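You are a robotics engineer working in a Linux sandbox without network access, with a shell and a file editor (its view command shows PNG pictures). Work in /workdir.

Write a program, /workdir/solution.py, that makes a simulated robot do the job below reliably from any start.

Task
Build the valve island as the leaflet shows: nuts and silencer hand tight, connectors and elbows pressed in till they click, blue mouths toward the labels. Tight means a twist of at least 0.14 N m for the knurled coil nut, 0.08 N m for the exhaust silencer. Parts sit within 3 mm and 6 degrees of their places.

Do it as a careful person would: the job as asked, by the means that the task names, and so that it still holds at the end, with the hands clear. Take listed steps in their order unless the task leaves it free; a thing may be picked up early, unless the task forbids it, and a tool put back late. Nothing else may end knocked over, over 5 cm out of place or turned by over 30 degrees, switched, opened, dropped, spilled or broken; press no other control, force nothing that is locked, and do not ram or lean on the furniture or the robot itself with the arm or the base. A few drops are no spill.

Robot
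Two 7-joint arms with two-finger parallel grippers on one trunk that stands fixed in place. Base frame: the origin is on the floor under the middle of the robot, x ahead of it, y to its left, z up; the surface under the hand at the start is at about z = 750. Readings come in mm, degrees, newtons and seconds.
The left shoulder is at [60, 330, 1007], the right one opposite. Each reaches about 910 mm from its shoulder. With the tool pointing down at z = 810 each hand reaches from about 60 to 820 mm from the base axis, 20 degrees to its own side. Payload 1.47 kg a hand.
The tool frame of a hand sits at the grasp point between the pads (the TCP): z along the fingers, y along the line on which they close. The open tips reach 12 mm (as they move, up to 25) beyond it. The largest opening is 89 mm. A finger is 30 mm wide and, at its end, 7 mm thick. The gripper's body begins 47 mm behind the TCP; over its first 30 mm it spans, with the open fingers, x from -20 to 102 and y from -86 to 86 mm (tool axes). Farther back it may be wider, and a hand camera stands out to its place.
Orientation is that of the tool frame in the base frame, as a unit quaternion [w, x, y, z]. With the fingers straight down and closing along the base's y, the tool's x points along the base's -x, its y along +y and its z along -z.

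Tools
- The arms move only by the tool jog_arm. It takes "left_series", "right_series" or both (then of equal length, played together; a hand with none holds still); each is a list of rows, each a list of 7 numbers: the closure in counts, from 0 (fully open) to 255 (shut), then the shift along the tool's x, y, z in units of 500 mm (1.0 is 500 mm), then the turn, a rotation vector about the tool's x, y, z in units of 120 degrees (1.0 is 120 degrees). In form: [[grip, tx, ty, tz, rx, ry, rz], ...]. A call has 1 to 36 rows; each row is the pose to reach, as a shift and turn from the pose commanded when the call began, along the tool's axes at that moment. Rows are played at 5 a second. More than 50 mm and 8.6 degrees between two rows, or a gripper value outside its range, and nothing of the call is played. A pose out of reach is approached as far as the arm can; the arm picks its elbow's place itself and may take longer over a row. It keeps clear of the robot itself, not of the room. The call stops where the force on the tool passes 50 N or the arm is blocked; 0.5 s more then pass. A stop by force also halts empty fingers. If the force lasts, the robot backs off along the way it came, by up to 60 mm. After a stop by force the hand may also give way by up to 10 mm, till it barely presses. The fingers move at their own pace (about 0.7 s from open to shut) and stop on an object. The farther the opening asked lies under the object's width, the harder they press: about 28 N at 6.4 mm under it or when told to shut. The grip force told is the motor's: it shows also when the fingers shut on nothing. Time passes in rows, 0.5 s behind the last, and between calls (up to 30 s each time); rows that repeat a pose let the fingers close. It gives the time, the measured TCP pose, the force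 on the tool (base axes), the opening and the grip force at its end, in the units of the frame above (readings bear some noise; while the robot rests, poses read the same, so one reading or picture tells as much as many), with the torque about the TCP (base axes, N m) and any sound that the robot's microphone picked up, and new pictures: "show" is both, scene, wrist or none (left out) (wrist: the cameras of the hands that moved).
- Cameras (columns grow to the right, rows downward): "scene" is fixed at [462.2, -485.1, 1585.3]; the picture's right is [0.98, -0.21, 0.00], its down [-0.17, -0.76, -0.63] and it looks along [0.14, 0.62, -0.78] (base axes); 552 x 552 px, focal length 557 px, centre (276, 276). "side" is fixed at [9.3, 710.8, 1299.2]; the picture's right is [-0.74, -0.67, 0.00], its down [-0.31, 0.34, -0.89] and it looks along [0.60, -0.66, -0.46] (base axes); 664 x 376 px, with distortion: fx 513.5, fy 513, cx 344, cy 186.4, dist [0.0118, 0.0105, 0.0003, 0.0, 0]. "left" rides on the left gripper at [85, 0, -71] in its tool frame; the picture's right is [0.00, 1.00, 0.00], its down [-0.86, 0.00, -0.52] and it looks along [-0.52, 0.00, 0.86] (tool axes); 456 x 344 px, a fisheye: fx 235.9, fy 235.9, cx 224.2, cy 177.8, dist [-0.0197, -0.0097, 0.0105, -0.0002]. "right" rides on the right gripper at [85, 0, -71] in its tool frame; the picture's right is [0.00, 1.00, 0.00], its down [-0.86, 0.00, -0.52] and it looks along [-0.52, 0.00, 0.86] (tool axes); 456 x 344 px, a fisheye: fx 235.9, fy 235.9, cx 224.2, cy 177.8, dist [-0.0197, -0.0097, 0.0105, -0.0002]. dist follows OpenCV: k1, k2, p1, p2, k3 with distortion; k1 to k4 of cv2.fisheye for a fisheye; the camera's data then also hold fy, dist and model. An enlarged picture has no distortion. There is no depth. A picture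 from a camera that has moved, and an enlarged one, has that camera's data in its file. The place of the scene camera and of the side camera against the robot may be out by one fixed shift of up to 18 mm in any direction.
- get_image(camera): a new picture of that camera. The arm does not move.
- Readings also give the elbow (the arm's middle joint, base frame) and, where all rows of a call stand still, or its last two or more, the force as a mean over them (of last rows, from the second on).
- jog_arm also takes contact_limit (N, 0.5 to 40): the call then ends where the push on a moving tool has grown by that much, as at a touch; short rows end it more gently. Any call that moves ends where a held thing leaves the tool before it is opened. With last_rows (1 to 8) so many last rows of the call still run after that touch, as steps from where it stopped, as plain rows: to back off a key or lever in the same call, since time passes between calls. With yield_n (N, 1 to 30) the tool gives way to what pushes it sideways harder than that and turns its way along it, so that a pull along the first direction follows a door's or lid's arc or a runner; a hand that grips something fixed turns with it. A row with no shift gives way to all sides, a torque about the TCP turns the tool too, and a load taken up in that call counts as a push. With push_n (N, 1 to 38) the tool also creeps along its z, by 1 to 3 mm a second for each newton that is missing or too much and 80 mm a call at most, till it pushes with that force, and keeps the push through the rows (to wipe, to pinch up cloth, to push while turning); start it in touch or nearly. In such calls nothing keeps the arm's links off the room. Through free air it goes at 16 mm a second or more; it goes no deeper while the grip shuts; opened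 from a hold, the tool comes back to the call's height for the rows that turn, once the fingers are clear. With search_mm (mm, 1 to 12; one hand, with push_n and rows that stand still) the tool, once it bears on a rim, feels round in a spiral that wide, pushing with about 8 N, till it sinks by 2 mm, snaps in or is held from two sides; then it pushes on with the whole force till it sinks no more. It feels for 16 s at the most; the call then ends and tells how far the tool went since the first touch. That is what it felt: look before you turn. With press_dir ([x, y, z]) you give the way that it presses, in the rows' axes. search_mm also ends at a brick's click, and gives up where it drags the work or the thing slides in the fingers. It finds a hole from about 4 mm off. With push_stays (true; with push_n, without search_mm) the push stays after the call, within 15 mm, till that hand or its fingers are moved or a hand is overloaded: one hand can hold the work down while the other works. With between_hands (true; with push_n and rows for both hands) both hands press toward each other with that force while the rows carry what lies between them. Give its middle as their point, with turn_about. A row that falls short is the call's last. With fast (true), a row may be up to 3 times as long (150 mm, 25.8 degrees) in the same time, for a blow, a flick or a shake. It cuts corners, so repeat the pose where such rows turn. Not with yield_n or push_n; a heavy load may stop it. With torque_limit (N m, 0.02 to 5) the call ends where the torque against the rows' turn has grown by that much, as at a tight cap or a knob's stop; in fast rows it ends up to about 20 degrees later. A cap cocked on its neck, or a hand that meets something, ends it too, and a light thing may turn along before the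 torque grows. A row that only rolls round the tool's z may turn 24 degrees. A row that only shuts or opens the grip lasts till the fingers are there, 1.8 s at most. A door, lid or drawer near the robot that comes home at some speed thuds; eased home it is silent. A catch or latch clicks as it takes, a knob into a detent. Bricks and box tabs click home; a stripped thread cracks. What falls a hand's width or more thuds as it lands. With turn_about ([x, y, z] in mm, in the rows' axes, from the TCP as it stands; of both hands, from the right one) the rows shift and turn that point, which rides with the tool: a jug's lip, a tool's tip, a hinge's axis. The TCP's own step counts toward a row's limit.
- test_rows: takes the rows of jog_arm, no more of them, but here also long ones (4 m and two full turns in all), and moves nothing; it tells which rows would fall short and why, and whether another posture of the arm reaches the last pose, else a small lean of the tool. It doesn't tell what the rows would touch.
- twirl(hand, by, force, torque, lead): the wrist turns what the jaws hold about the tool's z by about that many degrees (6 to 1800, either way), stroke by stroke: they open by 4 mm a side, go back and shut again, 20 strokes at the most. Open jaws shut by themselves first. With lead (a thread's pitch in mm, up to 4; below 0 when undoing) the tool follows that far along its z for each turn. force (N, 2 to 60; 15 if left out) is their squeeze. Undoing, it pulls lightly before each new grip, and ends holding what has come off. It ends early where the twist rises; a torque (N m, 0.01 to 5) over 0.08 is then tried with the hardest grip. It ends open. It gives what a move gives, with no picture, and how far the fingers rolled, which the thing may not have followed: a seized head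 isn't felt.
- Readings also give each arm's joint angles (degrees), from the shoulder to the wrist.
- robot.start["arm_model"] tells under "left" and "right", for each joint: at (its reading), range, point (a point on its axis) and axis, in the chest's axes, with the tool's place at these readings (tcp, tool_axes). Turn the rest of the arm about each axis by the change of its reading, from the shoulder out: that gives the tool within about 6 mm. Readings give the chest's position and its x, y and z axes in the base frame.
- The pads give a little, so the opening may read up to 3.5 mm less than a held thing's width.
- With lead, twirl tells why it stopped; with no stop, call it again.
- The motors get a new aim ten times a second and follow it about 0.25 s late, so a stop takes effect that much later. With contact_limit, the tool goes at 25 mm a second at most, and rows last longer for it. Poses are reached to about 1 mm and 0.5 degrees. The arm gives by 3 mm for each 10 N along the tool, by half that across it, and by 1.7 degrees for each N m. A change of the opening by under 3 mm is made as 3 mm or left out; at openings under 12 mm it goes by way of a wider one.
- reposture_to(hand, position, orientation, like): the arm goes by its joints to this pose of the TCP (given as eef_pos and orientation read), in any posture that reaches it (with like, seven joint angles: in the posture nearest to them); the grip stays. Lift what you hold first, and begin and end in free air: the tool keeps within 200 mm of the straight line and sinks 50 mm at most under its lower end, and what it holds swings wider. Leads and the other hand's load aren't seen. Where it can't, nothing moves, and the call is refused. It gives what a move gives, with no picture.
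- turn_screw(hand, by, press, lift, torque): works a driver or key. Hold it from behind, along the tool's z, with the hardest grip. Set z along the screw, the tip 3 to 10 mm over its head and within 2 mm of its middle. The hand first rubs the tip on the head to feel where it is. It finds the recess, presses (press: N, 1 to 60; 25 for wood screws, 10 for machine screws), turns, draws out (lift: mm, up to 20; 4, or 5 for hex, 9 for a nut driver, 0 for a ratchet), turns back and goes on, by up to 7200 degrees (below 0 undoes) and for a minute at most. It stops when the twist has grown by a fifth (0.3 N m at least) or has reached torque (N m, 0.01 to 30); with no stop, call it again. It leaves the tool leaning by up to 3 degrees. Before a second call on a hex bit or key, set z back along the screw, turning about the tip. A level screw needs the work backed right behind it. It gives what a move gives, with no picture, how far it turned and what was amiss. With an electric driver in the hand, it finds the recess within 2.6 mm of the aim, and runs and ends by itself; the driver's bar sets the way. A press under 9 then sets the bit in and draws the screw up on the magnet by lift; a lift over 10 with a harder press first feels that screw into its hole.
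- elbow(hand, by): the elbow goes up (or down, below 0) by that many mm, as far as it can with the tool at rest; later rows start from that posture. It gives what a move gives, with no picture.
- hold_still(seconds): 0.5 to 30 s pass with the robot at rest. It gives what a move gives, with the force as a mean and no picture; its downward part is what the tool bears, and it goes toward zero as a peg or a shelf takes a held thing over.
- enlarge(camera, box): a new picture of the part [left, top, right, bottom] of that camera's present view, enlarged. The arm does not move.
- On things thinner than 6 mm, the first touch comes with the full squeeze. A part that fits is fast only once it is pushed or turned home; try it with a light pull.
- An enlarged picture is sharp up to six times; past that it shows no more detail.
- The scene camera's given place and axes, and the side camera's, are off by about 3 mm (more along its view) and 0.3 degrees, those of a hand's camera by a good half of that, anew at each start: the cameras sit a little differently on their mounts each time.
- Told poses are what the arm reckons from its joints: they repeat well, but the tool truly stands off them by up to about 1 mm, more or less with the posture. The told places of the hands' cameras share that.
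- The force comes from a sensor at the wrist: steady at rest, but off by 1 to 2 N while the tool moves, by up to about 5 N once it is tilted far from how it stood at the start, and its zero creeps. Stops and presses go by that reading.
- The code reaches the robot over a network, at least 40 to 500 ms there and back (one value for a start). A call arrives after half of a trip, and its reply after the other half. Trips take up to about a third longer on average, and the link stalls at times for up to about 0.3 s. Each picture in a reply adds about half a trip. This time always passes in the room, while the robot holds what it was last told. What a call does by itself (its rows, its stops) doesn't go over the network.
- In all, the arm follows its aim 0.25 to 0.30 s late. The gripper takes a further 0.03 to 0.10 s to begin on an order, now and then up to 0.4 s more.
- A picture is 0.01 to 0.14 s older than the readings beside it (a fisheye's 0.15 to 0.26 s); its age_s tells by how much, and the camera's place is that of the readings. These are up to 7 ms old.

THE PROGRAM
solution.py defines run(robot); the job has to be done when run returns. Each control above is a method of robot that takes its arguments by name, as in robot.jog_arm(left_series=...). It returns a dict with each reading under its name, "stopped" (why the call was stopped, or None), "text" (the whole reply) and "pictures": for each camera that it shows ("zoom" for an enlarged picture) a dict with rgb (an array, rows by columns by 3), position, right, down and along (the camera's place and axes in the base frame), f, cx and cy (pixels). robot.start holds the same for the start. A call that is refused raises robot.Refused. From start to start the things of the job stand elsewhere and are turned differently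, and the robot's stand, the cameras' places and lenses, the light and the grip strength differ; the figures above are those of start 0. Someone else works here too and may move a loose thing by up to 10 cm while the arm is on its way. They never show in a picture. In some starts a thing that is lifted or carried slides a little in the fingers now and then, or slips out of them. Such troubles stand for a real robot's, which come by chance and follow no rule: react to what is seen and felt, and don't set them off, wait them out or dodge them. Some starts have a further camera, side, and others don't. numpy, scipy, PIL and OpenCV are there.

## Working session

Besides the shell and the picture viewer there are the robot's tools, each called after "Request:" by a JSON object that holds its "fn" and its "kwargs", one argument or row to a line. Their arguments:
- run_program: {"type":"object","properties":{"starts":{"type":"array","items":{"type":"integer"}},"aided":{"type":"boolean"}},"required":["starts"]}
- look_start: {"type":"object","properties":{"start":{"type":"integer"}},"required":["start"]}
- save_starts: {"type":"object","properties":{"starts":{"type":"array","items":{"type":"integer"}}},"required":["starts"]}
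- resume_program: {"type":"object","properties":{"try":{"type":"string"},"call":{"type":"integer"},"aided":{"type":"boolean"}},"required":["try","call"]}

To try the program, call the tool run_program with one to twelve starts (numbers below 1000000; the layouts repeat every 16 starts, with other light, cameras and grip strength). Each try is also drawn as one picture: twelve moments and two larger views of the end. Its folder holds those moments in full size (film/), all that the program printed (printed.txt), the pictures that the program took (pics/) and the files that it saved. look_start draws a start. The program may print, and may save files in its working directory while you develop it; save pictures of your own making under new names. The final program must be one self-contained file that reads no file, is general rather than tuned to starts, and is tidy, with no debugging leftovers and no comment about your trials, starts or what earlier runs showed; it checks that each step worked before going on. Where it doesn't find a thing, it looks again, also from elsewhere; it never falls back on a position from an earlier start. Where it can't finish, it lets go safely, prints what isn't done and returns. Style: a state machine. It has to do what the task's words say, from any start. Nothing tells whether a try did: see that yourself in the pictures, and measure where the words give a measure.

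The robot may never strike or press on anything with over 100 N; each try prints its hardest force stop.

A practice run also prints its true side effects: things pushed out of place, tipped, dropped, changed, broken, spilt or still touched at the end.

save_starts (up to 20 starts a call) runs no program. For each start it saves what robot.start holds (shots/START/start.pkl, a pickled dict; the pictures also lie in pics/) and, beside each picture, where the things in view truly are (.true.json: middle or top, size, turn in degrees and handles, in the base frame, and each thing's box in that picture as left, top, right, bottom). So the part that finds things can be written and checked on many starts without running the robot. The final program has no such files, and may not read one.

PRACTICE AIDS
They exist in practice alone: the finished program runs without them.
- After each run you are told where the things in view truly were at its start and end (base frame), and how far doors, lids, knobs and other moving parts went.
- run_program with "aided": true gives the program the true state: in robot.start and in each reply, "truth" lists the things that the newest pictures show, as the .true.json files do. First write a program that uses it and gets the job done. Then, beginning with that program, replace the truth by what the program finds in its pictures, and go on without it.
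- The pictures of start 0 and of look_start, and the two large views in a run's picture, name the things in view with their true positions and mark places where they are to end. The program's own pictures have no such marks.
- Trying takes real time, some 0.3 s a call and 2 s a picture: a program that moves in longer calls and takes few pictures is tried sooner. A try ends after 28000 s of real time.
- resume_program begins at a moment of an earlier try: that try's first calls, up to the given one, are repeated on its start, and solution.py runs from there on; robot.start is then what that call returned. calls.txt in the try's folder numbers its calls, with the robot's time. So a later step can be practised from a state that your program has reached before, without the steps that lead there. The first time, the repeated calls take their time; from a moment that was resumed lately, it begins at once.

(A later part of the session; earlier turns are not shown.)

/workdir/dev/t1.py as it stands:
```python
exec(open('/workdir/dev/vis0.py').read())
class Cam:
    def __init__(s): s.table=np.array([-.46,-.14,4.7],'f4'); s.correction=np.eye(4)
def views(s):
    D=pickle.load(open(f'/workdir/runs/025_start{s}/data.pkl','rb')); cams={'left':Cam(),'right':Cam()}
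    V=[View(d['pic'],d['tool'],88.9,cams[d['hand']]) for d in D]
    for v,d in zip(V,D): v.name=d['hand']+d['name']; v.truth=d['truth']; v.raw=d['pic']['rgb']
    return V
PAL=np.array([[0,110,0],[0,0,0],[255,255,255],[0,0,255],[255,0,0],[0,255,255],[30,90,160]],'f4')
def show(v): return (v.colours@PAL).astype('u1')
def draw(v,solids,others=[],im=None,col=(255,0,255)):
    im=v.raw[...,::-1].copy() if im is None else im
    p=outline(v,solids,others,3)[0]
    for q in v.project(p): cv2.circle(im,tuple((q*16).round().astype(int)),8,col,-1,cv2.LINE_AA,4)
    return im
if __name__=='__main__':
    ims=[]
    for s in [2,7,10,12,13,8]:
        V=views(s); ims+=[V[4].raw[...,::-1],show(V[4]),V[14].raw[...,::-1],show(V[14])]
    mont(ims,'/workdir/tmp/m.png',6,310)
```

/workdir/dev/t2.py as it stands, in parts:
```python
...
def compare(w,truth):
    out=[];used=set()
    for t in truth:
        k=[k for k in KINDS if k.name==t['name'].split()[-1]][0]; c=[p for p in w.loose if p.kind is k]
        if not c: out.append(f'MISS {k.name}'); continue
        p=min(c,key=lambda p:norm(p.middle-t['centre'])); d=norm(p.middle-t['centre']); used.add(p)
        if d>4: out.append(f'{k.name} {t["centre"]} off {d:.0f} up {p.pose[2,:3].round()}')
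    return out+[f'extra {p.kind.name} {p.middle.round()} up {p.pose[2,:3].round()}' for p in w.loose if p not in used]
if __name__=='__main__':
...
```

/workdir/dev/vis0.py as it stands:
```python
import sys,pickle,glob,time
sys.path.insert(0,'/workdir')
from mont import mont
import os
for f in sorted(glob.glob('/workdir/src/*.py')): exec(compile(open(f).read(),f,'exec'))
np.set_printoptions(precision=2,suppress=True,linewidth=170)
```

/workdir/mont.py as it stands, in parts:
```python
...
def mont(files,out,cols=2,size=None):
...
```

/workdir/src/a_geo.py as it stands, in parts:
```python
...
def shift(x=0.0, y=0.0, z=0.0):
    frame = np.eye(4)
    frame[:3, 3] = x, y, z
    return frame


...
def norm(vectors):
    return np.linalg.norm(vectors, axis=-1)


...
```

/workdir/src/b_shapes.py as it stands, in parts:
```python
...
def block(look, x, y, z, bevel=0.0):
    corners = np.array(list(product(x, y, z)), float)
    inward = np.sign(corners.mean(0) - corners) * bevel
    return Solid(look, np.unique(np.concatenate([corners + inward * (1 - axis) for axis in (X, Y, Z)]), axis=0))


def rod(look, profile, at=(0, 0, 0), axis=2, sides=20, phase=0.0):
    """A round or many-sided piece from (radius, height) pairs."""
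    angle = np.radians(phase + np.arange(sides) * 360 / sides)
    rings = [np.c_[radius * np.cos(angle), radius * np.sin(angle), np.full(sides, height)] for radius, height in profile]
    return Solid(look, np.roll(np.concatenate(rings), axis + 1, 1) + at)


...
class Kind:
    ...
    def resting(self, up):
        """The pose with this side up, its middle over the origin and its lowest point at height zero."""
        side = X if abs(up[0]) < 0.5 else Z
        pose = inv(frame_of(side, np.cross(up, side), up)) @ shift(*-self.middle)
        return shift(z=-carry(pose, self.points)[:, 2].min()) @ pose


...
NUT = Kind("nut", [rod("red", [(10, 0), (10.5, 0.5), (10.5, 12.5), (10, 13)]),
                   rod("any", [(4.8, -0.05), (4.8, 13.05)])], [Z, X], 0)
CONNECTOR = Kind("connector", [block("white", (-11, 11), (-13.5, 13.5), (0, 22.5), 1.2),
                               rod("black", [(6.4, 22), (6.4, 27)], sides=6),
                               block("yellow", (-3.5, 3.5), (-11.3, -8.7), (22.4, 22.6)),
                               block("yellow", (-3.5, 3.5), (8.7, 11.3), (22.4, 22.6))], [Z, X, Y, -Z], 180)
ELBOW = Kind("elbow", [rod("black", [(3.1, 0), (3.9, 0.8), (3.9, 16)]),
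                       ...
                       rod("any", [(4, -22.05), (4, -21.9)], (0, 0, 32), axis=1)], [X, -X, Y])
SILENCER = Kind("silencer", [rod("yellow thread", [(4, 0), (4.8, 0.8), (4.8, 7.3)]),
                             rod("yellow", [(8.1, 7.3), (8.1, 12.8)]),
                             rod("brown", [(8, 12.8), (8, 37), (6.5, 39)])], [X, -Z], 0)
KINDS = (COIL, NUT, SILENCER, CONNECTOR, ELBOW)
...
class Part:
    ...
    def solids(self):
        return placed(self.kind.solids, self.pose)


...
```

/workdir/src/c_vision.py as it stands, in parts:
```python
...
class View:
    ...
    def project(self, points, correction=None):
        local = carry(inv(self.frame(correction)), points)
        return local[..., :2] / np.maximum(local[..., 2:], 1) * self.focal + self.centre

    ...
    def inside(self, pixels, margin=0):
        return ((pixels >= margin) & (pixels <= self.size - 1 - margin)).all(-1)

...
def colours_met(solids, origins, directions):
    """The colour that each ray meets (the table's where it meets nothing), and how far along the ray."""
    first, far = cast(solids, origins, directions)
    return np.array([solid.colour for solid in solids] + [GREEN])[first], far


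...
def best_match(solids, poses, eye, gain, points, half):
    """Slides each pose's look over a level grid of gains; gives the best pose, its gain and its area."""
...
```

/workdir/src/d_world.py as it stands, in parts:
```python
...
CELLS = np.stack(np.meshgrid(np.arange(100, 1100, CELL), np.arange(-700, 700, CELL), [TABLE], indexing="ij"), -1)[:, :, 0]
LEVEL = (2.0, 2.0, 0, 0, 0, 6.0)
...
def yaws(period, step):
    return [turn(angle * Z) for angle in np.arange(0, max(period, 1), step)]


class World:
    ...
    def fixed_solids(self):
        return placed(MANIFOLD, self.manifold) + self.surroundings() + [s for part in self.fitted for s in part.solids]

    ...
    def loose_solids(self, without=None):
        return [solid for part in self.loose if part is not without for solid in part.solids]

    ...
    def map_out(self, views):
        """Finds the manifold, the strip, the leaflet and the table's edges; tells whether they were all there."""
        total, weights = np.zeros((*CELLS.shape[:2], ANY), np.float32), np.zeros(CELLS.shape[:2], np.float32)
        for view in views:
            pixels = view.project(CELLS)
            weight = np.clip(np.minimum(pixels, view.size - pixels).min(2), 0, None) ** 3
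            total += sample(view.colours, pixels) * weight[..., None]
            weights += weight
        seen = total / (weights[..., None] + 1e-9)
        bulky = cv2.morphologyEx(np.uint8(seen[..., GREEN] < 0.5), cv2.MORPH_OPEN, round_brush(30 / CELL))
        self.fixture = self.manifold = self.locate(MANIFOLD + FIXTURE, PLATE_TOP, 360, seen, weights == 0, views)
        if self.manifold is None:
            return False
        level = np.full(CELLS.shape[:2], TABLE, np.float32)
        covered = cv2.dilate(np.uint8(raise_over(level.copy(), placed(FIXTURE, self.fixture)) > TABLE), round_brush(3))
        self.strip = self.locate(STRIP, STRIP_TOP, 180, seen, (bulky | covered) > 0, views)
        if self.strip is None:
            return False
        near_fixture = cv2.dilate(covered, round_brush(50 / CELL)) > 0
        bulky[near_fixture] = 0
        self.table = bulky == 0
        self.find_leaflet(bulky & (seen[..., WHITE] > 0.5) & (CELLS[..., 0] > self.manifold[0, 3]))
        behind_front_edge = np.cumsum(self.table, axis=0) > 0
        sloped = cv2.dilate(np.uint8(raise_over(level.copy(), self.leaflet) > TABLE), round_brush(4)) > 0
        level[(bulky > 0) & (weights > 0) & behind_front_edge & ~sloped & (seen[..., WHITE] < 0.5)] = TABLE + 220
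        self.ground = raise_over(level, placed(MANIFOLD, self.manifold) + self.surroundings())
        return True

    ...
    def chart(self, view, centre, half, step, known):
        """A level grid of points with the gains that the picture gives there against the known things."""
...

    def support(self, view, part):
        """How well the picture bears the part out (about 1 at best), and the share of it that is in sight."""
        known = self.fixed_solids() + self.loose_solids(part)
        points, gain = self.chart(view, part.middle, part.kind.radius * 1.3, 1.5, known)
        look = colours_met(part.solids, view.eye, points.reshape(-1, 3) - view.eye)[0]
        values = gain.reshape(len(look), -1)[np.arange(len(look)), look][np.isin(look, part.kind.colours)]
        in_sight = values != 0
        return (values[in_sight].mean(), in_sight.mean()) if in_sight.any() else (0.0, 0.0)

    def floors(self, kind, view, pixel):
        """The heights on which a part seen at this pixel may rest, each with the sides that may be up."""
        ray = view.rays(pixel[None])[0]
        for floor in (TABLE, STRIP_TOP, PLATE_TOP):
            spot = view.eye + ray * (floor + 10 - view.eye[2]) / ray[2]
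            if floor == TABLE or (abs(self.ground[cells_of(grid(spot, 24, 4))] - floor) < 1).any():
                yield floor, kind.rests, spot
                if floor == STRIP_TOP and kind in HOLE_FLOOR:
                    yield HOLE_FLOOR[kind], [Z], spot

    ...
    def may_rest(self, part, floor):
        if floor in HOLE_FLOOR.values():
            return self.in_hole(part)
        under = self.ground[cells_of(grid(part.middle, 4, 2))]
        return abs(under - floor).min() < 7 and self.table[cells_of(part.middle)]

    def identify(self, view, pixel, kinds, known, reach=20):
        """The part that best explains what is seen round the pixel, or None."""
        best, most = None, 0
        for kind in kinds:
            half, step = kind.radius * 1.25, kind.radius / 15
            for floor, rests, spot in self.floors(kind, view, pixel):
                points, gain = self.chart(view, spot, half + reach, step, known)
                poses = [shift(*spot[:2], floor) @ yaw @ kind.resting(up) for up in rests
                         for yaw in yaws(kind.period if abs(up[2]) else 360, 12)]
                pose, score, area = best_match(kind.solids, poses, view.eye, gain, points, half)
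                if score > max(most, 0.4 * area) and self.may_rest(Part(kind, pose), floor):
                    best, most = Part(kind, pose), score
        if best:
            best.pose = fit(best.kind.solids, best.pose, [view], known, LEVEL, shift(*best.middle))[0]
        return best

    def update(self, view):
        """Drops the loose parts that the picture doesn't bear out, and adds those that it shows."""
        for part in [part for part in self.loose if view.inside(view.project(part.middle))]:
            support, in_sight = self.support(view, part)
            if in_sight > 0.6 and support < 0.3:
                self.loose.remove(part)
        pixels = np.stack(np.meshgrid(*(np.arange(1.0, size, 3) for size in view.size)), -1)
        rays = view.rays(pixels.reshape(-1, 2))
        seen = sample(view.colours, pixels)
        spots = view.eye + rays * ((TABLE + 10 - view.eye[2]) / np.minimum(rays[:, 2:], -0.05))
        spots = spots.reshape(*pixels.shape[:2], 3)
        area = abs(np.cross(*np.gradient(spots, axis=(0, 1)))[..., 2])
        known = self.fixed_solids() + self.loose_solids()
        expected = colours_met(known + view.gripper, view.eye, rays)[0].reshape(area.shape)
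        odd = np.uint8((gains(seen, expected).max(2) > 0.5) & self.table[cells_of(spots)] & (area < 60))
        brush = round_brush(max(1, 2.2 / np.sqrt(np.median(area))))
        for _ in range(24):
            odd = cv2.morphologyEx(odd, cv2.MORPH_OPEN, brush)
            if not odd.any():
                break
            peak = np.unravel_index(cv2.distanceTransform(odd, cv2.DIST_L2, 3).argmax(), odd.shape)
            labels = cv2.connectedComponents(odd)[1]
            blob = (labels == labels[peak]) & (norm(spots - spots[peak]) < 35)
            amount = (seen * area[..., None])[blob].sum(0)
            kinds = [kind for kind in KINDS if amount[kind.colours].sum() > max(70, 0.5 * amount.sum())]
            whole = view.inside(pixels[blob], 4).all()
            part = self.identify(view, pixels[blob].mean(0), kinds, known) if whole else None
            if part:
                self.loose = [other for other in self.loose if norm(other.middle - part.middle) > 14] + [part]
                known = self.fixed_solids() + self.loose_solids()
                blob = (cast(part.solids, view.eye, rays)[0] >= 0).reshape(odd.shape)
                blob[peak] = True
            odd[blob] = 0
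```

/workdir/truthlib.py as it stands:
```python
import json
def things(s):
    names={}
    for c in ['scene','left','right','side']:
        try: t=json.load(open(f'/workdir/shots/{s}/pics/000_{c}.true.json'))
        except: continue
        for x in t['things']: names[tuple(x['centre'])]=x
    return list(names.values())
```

View /workdir/tmp/m.png

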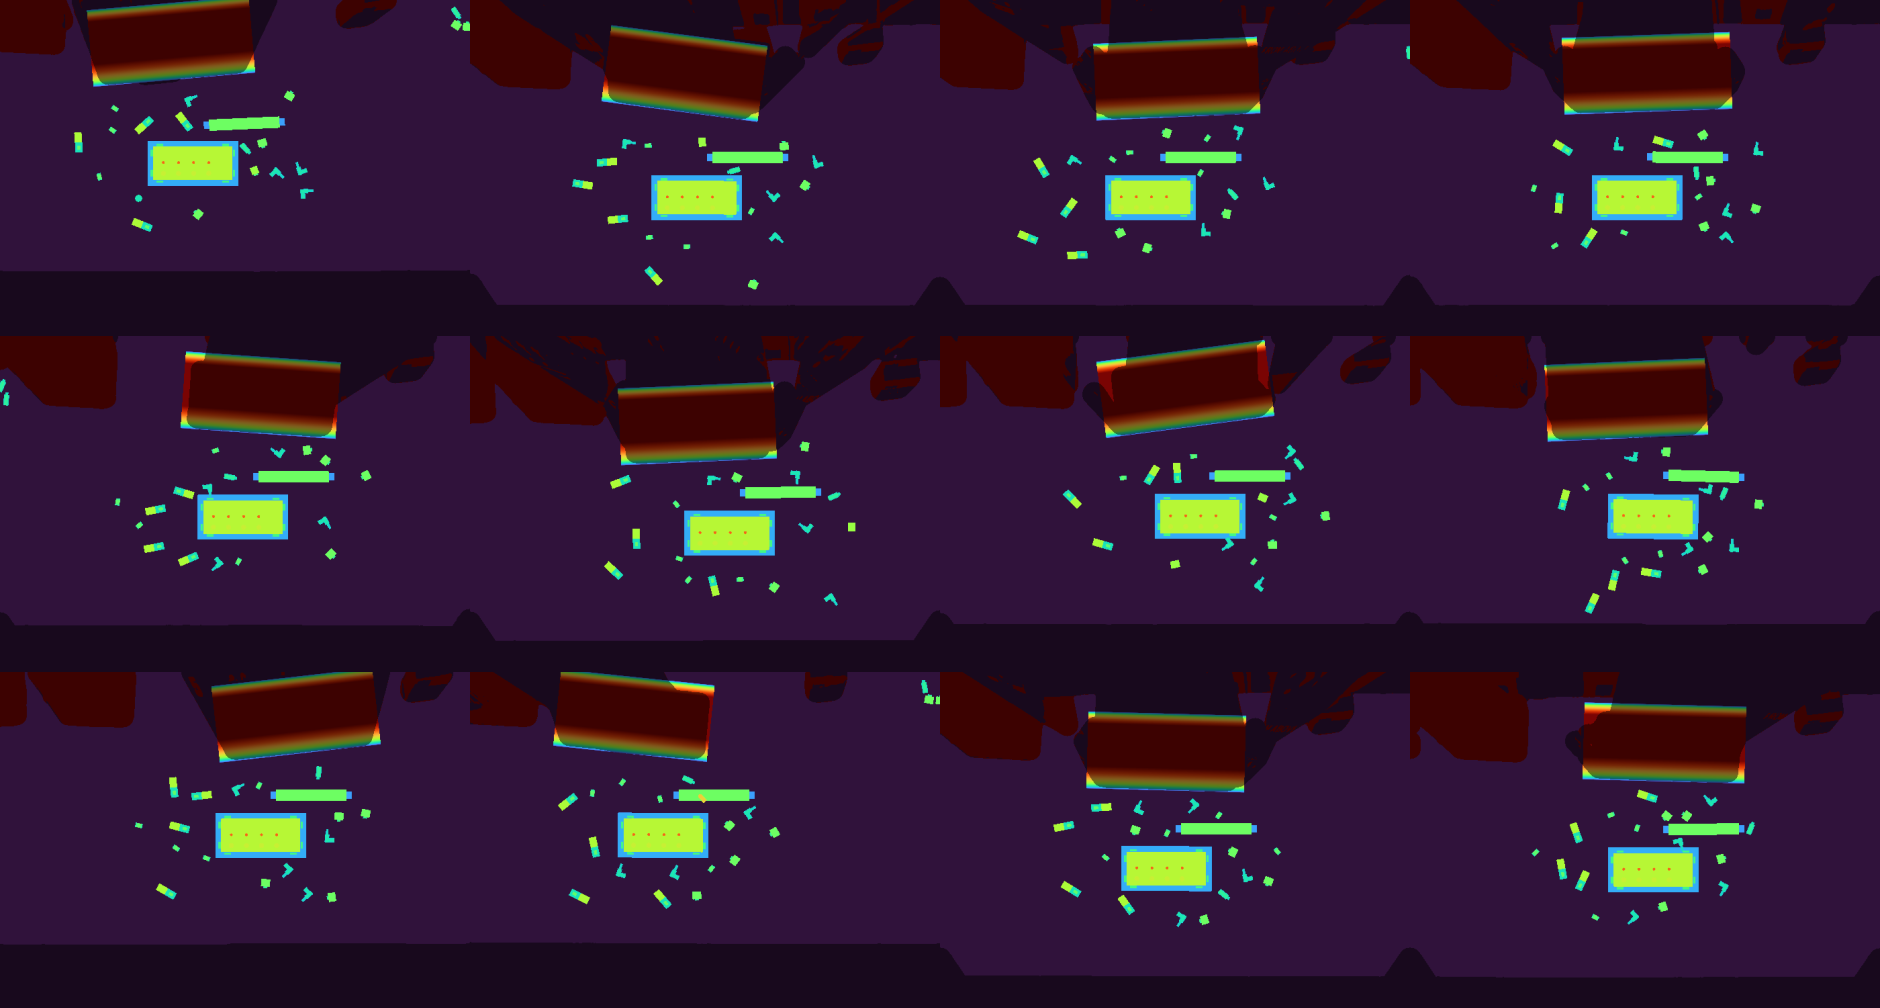

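```bash
cd /workdir; python3 - <<'E'
import re
p='/workdir/src/d_world.py'; s=open(p).read()
a=s.index('    def identify'); b=s.index('    def update')
s=s[:a]+'''    def identify(self, view, pixel, kinds, known, reach=16):
        """The part that best explains what is seen round the pixel, or None."""
        guesses = []
        for kind in kinds:
            half, step = kind.radius * 1.25, max(1.2, kind.radius / 15)
            for floor, rests, spot in self.floors(kind, view, pixel):
                points, gain = self.chart(view, spot, half + reach, step, known)
                for up in rests:
                    poses = [shift(*spot[:2], floor) @ yaw @ kind.resting(up)
                             for yaw in yaws(kind.period if abs(up[2]) else 360, 15)]
                    pose, score, area = best_match(kind.solids, poses, view.eye, gain, points, half)
                    if score > 0.35 * area and self.may_rest(Part(kind, pose), floor):
                        guesses.append((score, up is rests[0] or abs(up @ rests[0]) > 0.5 > abs(up[2]), Part(kind, pose)))
        best, most = None, 0
        for score, usual, part in guesses:
            if score > 0.7 * max(guess[0] for guess in guesses):
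                part.pose, edges = fit(part.kind.solids, part.pose, [view], known, LEVEL, shift(*part.middle))
                support, area = self.support(view, part, known)[:2]
                merit = support * area * (0.5 + edges) * (1.25 if usual else 1)
                if support > 0.4 and merit > most:
                    best, most = part, merit
        return best

'''+s[b:]
a=s.index('    def support'); b=s.index('    def floors')
s=s[:a]+'''    def support(self, view, part, known):
        """How well the picture bears the part out (about 1 at best), its area in sight, and its whole area."""
        step = part.kind.radius / 22
        points, gain = self.chart(view, part.middle, part.kind.radius * 1.3, step, known)
        look = colours_met(part.solids, view.eye, points.reshape(-1, 3) - view.eye)[0]
        values = gain.reshape(len(look), -1)[np.arange(len(look)), look][np.isin(look, part.kind.colours)]
        in_sight = np.count_nonzero(values)
        return values.sum() / max(in_sight, 1), in_sight * step ** 2, len(values) * step ** 2

'''+s[b:]
s=s.replace('''        for part in [part for part in self.loose if view.inside(view.project(part.middle))]:
            support, in_sight = self.support(view, part)
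            if in_sight > 0.6 and support < 0.3:''','''        fixed = self.fixed_solids()
        for part in [part for part in self.loose if view.inside(view.project(part.middle))]:
            support, in_sight, area = self.support(view, part, fixed + self.loose_solids(part))
            if in_sight > 0.6 * area and support < 0.3:''')
s=s.replace("known = self.fixed_solids() + self.loose_solids()","known = fixed + self.loose_solids()")
s=s.replace("if amount[kind.colours].sum() > max(70, 0.5 * amount.sum())]","if amount[kind.solids[0].colour] > max(60, 0.25 * amount.sum())]")
s=s.replace("        self.table = bulky == 0\n","        self.table = (bulky == 0) & (abs(CELLS[..., 1]) < 640) & (CELLS[..., 0] < 960)\n")
s=s.replace("np.cumsum(self.table, axis=0) > 0","np.cumsum(bulky == 0, axis=0) > 0")
open(p,'w').write(s)
p='/workdir/src/b_shapes.py'; s=open(p).read()
s=s.replace('''[rod("yellow thread", [(4, 0), (4.8, 0.8), (4.8, 7.3)]),
                             rod("yellow", [(8.1, 7.3), (8.1, 12.8)]),
                             rod("brown", [(8, 12.8), (8, 37), (6.5, 39)])]''','''[rod("brown", [(8, 12.8), (8, 37), (6.5, 39)]),
                             rod("yellow", [(8.1, 7.3), (8.1, 12.8)]),
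                             rod("yellow", [(4, 0), (4.8, 0.8), (4.8, 7.3)])]''')
s=s.replace('''rod("any", [(4.8, -0.05), (4.8, 13.05)])]''','''rod("any bore", [(4.8, -0.05), (4.8, 13.05)])]''')
s=s.replace('''                               rod("black", [(6.4, 22), (6.4, 27)], sides=6),
''','''                               rod("black", [(6.4, 22), (6.4, 27)], sides=6),
                               block("white cavity", (-5, 5), (-7, 7), (-0.05, 0.05)),
''')
open(p,'w').write(s)
p='/workdir/dev/t2.py'; s=open(p).read()
s=s.replace("if d>4: out.append","if d>7 or abs(p.pose[2,:3]@k.rests[0])<.5: out.append").replace("for p in w.loose if p not in used]","for p in w.loose if p not in used and (p.kind is not SILENCER or abs(p.pose[2,2])>.5)][:3]")
open(p,'w').write(s)
E
python3 dev/t2.py 0 2 4 5 7 8 9 10 11 12 13 14
```

```text
0 2.6 8.8 [614.59 212.22] -89.9 [ 734.28 -112.73] 92.5 17 ['nut [708.0, 362.0, 756.0] off 7 up [0. 0. 1.]', 'connector [459.0, 109.0, 761.0] off 3 up [1. 0. 0.]', 'connector [808.0, -161.0, 761.0] off 8 up [1. 0. 0.]', 'connector [588.0, -63.0, 761.0] off 2 up [1. 0. 0.]', 'connector [668.0, -83.0, 761.0] off 3 up [1. 0. 0.]']
2 2.4 8.1 [512.25 111.5 ] -90.1 [ 629.36 -211.17] 89.8 17 ['nut [666.0, 169.0, 756.0] off 5 up [1. 0. 0.]', 'connector [678.0, 2.0, 761.0] off 0 up [1. 0. 0.]', 'connector [253.0, -144.0, 761.0] off 1 up [1. 0. 0.]', 'connector [546.0, -300.0, 761.0] off 0 up [1. 0. 0.]', 'connector [665.0, -235.0, 761.0] off 5 up [0. 1. 0.]']
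4 2.3 9.4 [512.67 159.11] -90.0 [ 630.43 -161.39] 90.0 17 ['connector [460.0, -151.0, 761.0] off 3 up [1. 0. 0.]', 'connector [703.0, 28.0, 761.0] off 4 up [1. 0. 0.]', 'connector [408.0, 161.0, 761.0] off 2 up [1. 0. 0.]', 'connector [359.0, 78.0, 761.0] off 2 up [1. 0. 0.]']
5 2.2 8.1 [512.84 110.69] -90.0 [ 630.5  -212.85] 89.8 17 ['nut [404.0, 68.0, 756.0] off 5 up [1. 0. 0.]', 'connector [475.0, -327.0, 761.0] off 3 up [1. 0. 0.]', 'connector [560.0, -198.0, 761.0] off 1 up [1. 0. 0.]', 'connector [422.0, -178.0, 761.0] off 1 up [1. 0. 0.]', 'connector [696.0, -174.0, 761.0] off 1 up [1. 0. 0.]']
7 2.7 7.4 [561.42  63.23] -90.1 [ 679.2  -259.45] 89.7 17 ['nut [606.0, 345.0, 756.0] off 5 up [1. 0. 0.]', 'connector [725.0, -272.0, 761.0] off 2 up [1. 0. 0.]', 'connector [451.0, -289.0, 761.0] off 3 up [1. 0. 0.]', 'connector [684.0, -389.0, 761.0] off 2 up [1. 0. 0.]', 'connector [759.0, -219.0, 761.0] off 2 up [1. 0. 0.]']
8 2.4 10.3 [513.72  13.85] -90.0 [ 633.5  -310.47] 90.3 17 ['nut [373.0, -101.0, 756.0] off 7 up [1. 0. 0.]', 'nut [598.0, 94.0, 756.0] off 11 up [1. 0. 0.]', 'nut [367.0, 58.0, 756.0] off 9 up [0. 0. 1.]', 'connector [528.0, -446.0, 761.0] off 4 up [1. 0. 0.]', 'connector [350.0, -209.0, 761.0] off 4 up [1. 0. 0.]', 'connector [673.0, -96.0, 761.0] off 3 up [1. 0. 0.]', 'connector [768.0, -297.0, 761.0] off 2 up [1. 0. 0.]']
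9 2.8 6.8 [563.29  12.16] -90.0 [ 681.54 -308.67] 90.1 17 ['nut [558.0, -294.0, 756.0] off 5 up [1. 0. 0.]', 'nut [428.0, -239.0, 756.0] off 6 up [1. 0. 0.]', 'nut [677.0, 153.0, 756.0] off 5 up [1. 0. 0.]', 'connector [424.0, -4.0, 761.0] off 4 up [1. 0. 0.]', 'connector [478.0, -289.0, 761.0] off 2 up [1. 0. 0.]', 'connector [561.0, -449.0, 761.0] off 2 up [1. 0. 0.]']
10 2.7 8.5 [564.11  62.74] -90.7 [ 678.81 -259.46] 88.4 17 ['nut [435.0, 64.0, 756.0] off 9 up [1. 0. 0.]', 'nut [455.0, -44.0, 756.0] off 7 up [1. 0. 0.]', 'connector [499.0, -189.0, 761.0] off 0 up [1. 0. 0.]', 'connector [400.0, -173.0, 761.0] off 3 up [1. 0. 0.]', 'connector [750.0, -63.0, 761.0] off 4 up [1. 0. 0.]', 'connector [599.0, -343.0, 761.0] off 3 up [1. 0. 0.]']
11 2.5 8.9 [614.01  10.06] -90.0 [ 731.98 -312.08] 90.0 17 ['coil [731.0, 97.0, 765.0] off 8 up [-1.  0.  0.]', 'nut [759.0, -71.0, 756.0] off 5 up [1. 0. 0.]', 'connector [665.0, -310.0, 761.0] off 2 up [1. 0. 0.]', 'connector [476.0, -95.0, 761.0] off 8 up [1. 0. 0.]', 'connector [675.0, -389.0, 761.0] off 2 up [1. 0. 0.]', 'connector [427.0, -287.0, 761.0] off 1 up [1. 0. 0.]']
12 2.6 9.1 [614.97 211.42] -90.3 [ 731.75 -111.46] 89.9 17 ['connector [641.0, -71.0, 761.0] off 2 up [1. 0. 0.]', 'connector [618.0, -204.0, 761.0] off 4 up [1. 0. 0.]', 'connector [538.0, -87.0, 761.0] off 2 up [1. 0. 0.]', 'connector [430.0, 25.0, 761.0] off 2 up [1. 0. 0.]', 'elbow [724.0, 10.0, 776.0] off 2 up [0. 0. 1.]']
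13 2.5 10.0 [515.64 112.49] -90.2 [ 632.48 -207.68] 89.9 16 ['nut [542.0, 206.0, 756.0] off 199 up [1. 0. 0.]', 'nut [617.0, 22.0, 756.0] off 5 up [1. 0. 0.]', 'connector [561.0, -174.0, 761.0] off 3 up [1. 0. 0.]', 'connector [358.0, -88.0, 761.0] off 3 up [1. 0. 0.]', 'connector [624.0, 118.0, 761.0] off 3 up [1. 0. 0.]', 'connector [472.0, -282.0, 761.0] off 4 up [1. 0. 0.]']
14 2.5 7.3 [511.74  62.15] -89.9 [ 631.28 -259.9 ] 90.4 17 ['nut [371.0, 146.0, 756.0] off 5 up [1. 0. 0.]', 'nut [675.0, 99.0, 756.0] off 5 up [1. 0. 0.]', 'connector [670.0, -65.0, 761.0] off 1 up [1. 0. 0.]', 'connector [541.0, -230.0, 761.0] off 2 up [1. 0. 0.]', 'connector [673.0, -125.0, 761.0] off 2 up [1. 0. 0.]', 'connector [400.0, -53.0, 761.0] off 1 up [1. 0. 0.]']
```

```bash
cd /workdir; sed -i 's/(22.4, 22.6))\], \[Z, X, Y, -Z\], 180)/(22.4, 22.6))], [X, Z, Y, -Z], 180)/' src/b_shapes.py; cat > dev/t3.py <<'E'
exec(open('/workdir/dev/t1.py').read().split("if __name__")[0])
from truthlib import things
ims=[]
for s in (8,10,13,9,2,12):
    V=views(s); n=0
    for t in things(s):
        if 'nut' in t['name']:
            for v in V:
                q=v.project(np.array(t['centre']))
                if v.inside(q,40) and n<6:
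                    r=int(22*v.focal/norm(v.eye-t['centre'])*1.2); x,y=q.astype(int); r=min(r,40)
                    c=lambda im:cv2.resize(im[y-r:y+r,x-r:x+r],(140,140),interpolation=cv2.INTER_CUBIC)
                    ims+=[c(v.raw[...,::-1]),c(show(v))]; n+=1
mont(ims,'/workdir/tmp/m.png',12)
E
python3 dev/t3.py
```

```text
(no output)
```

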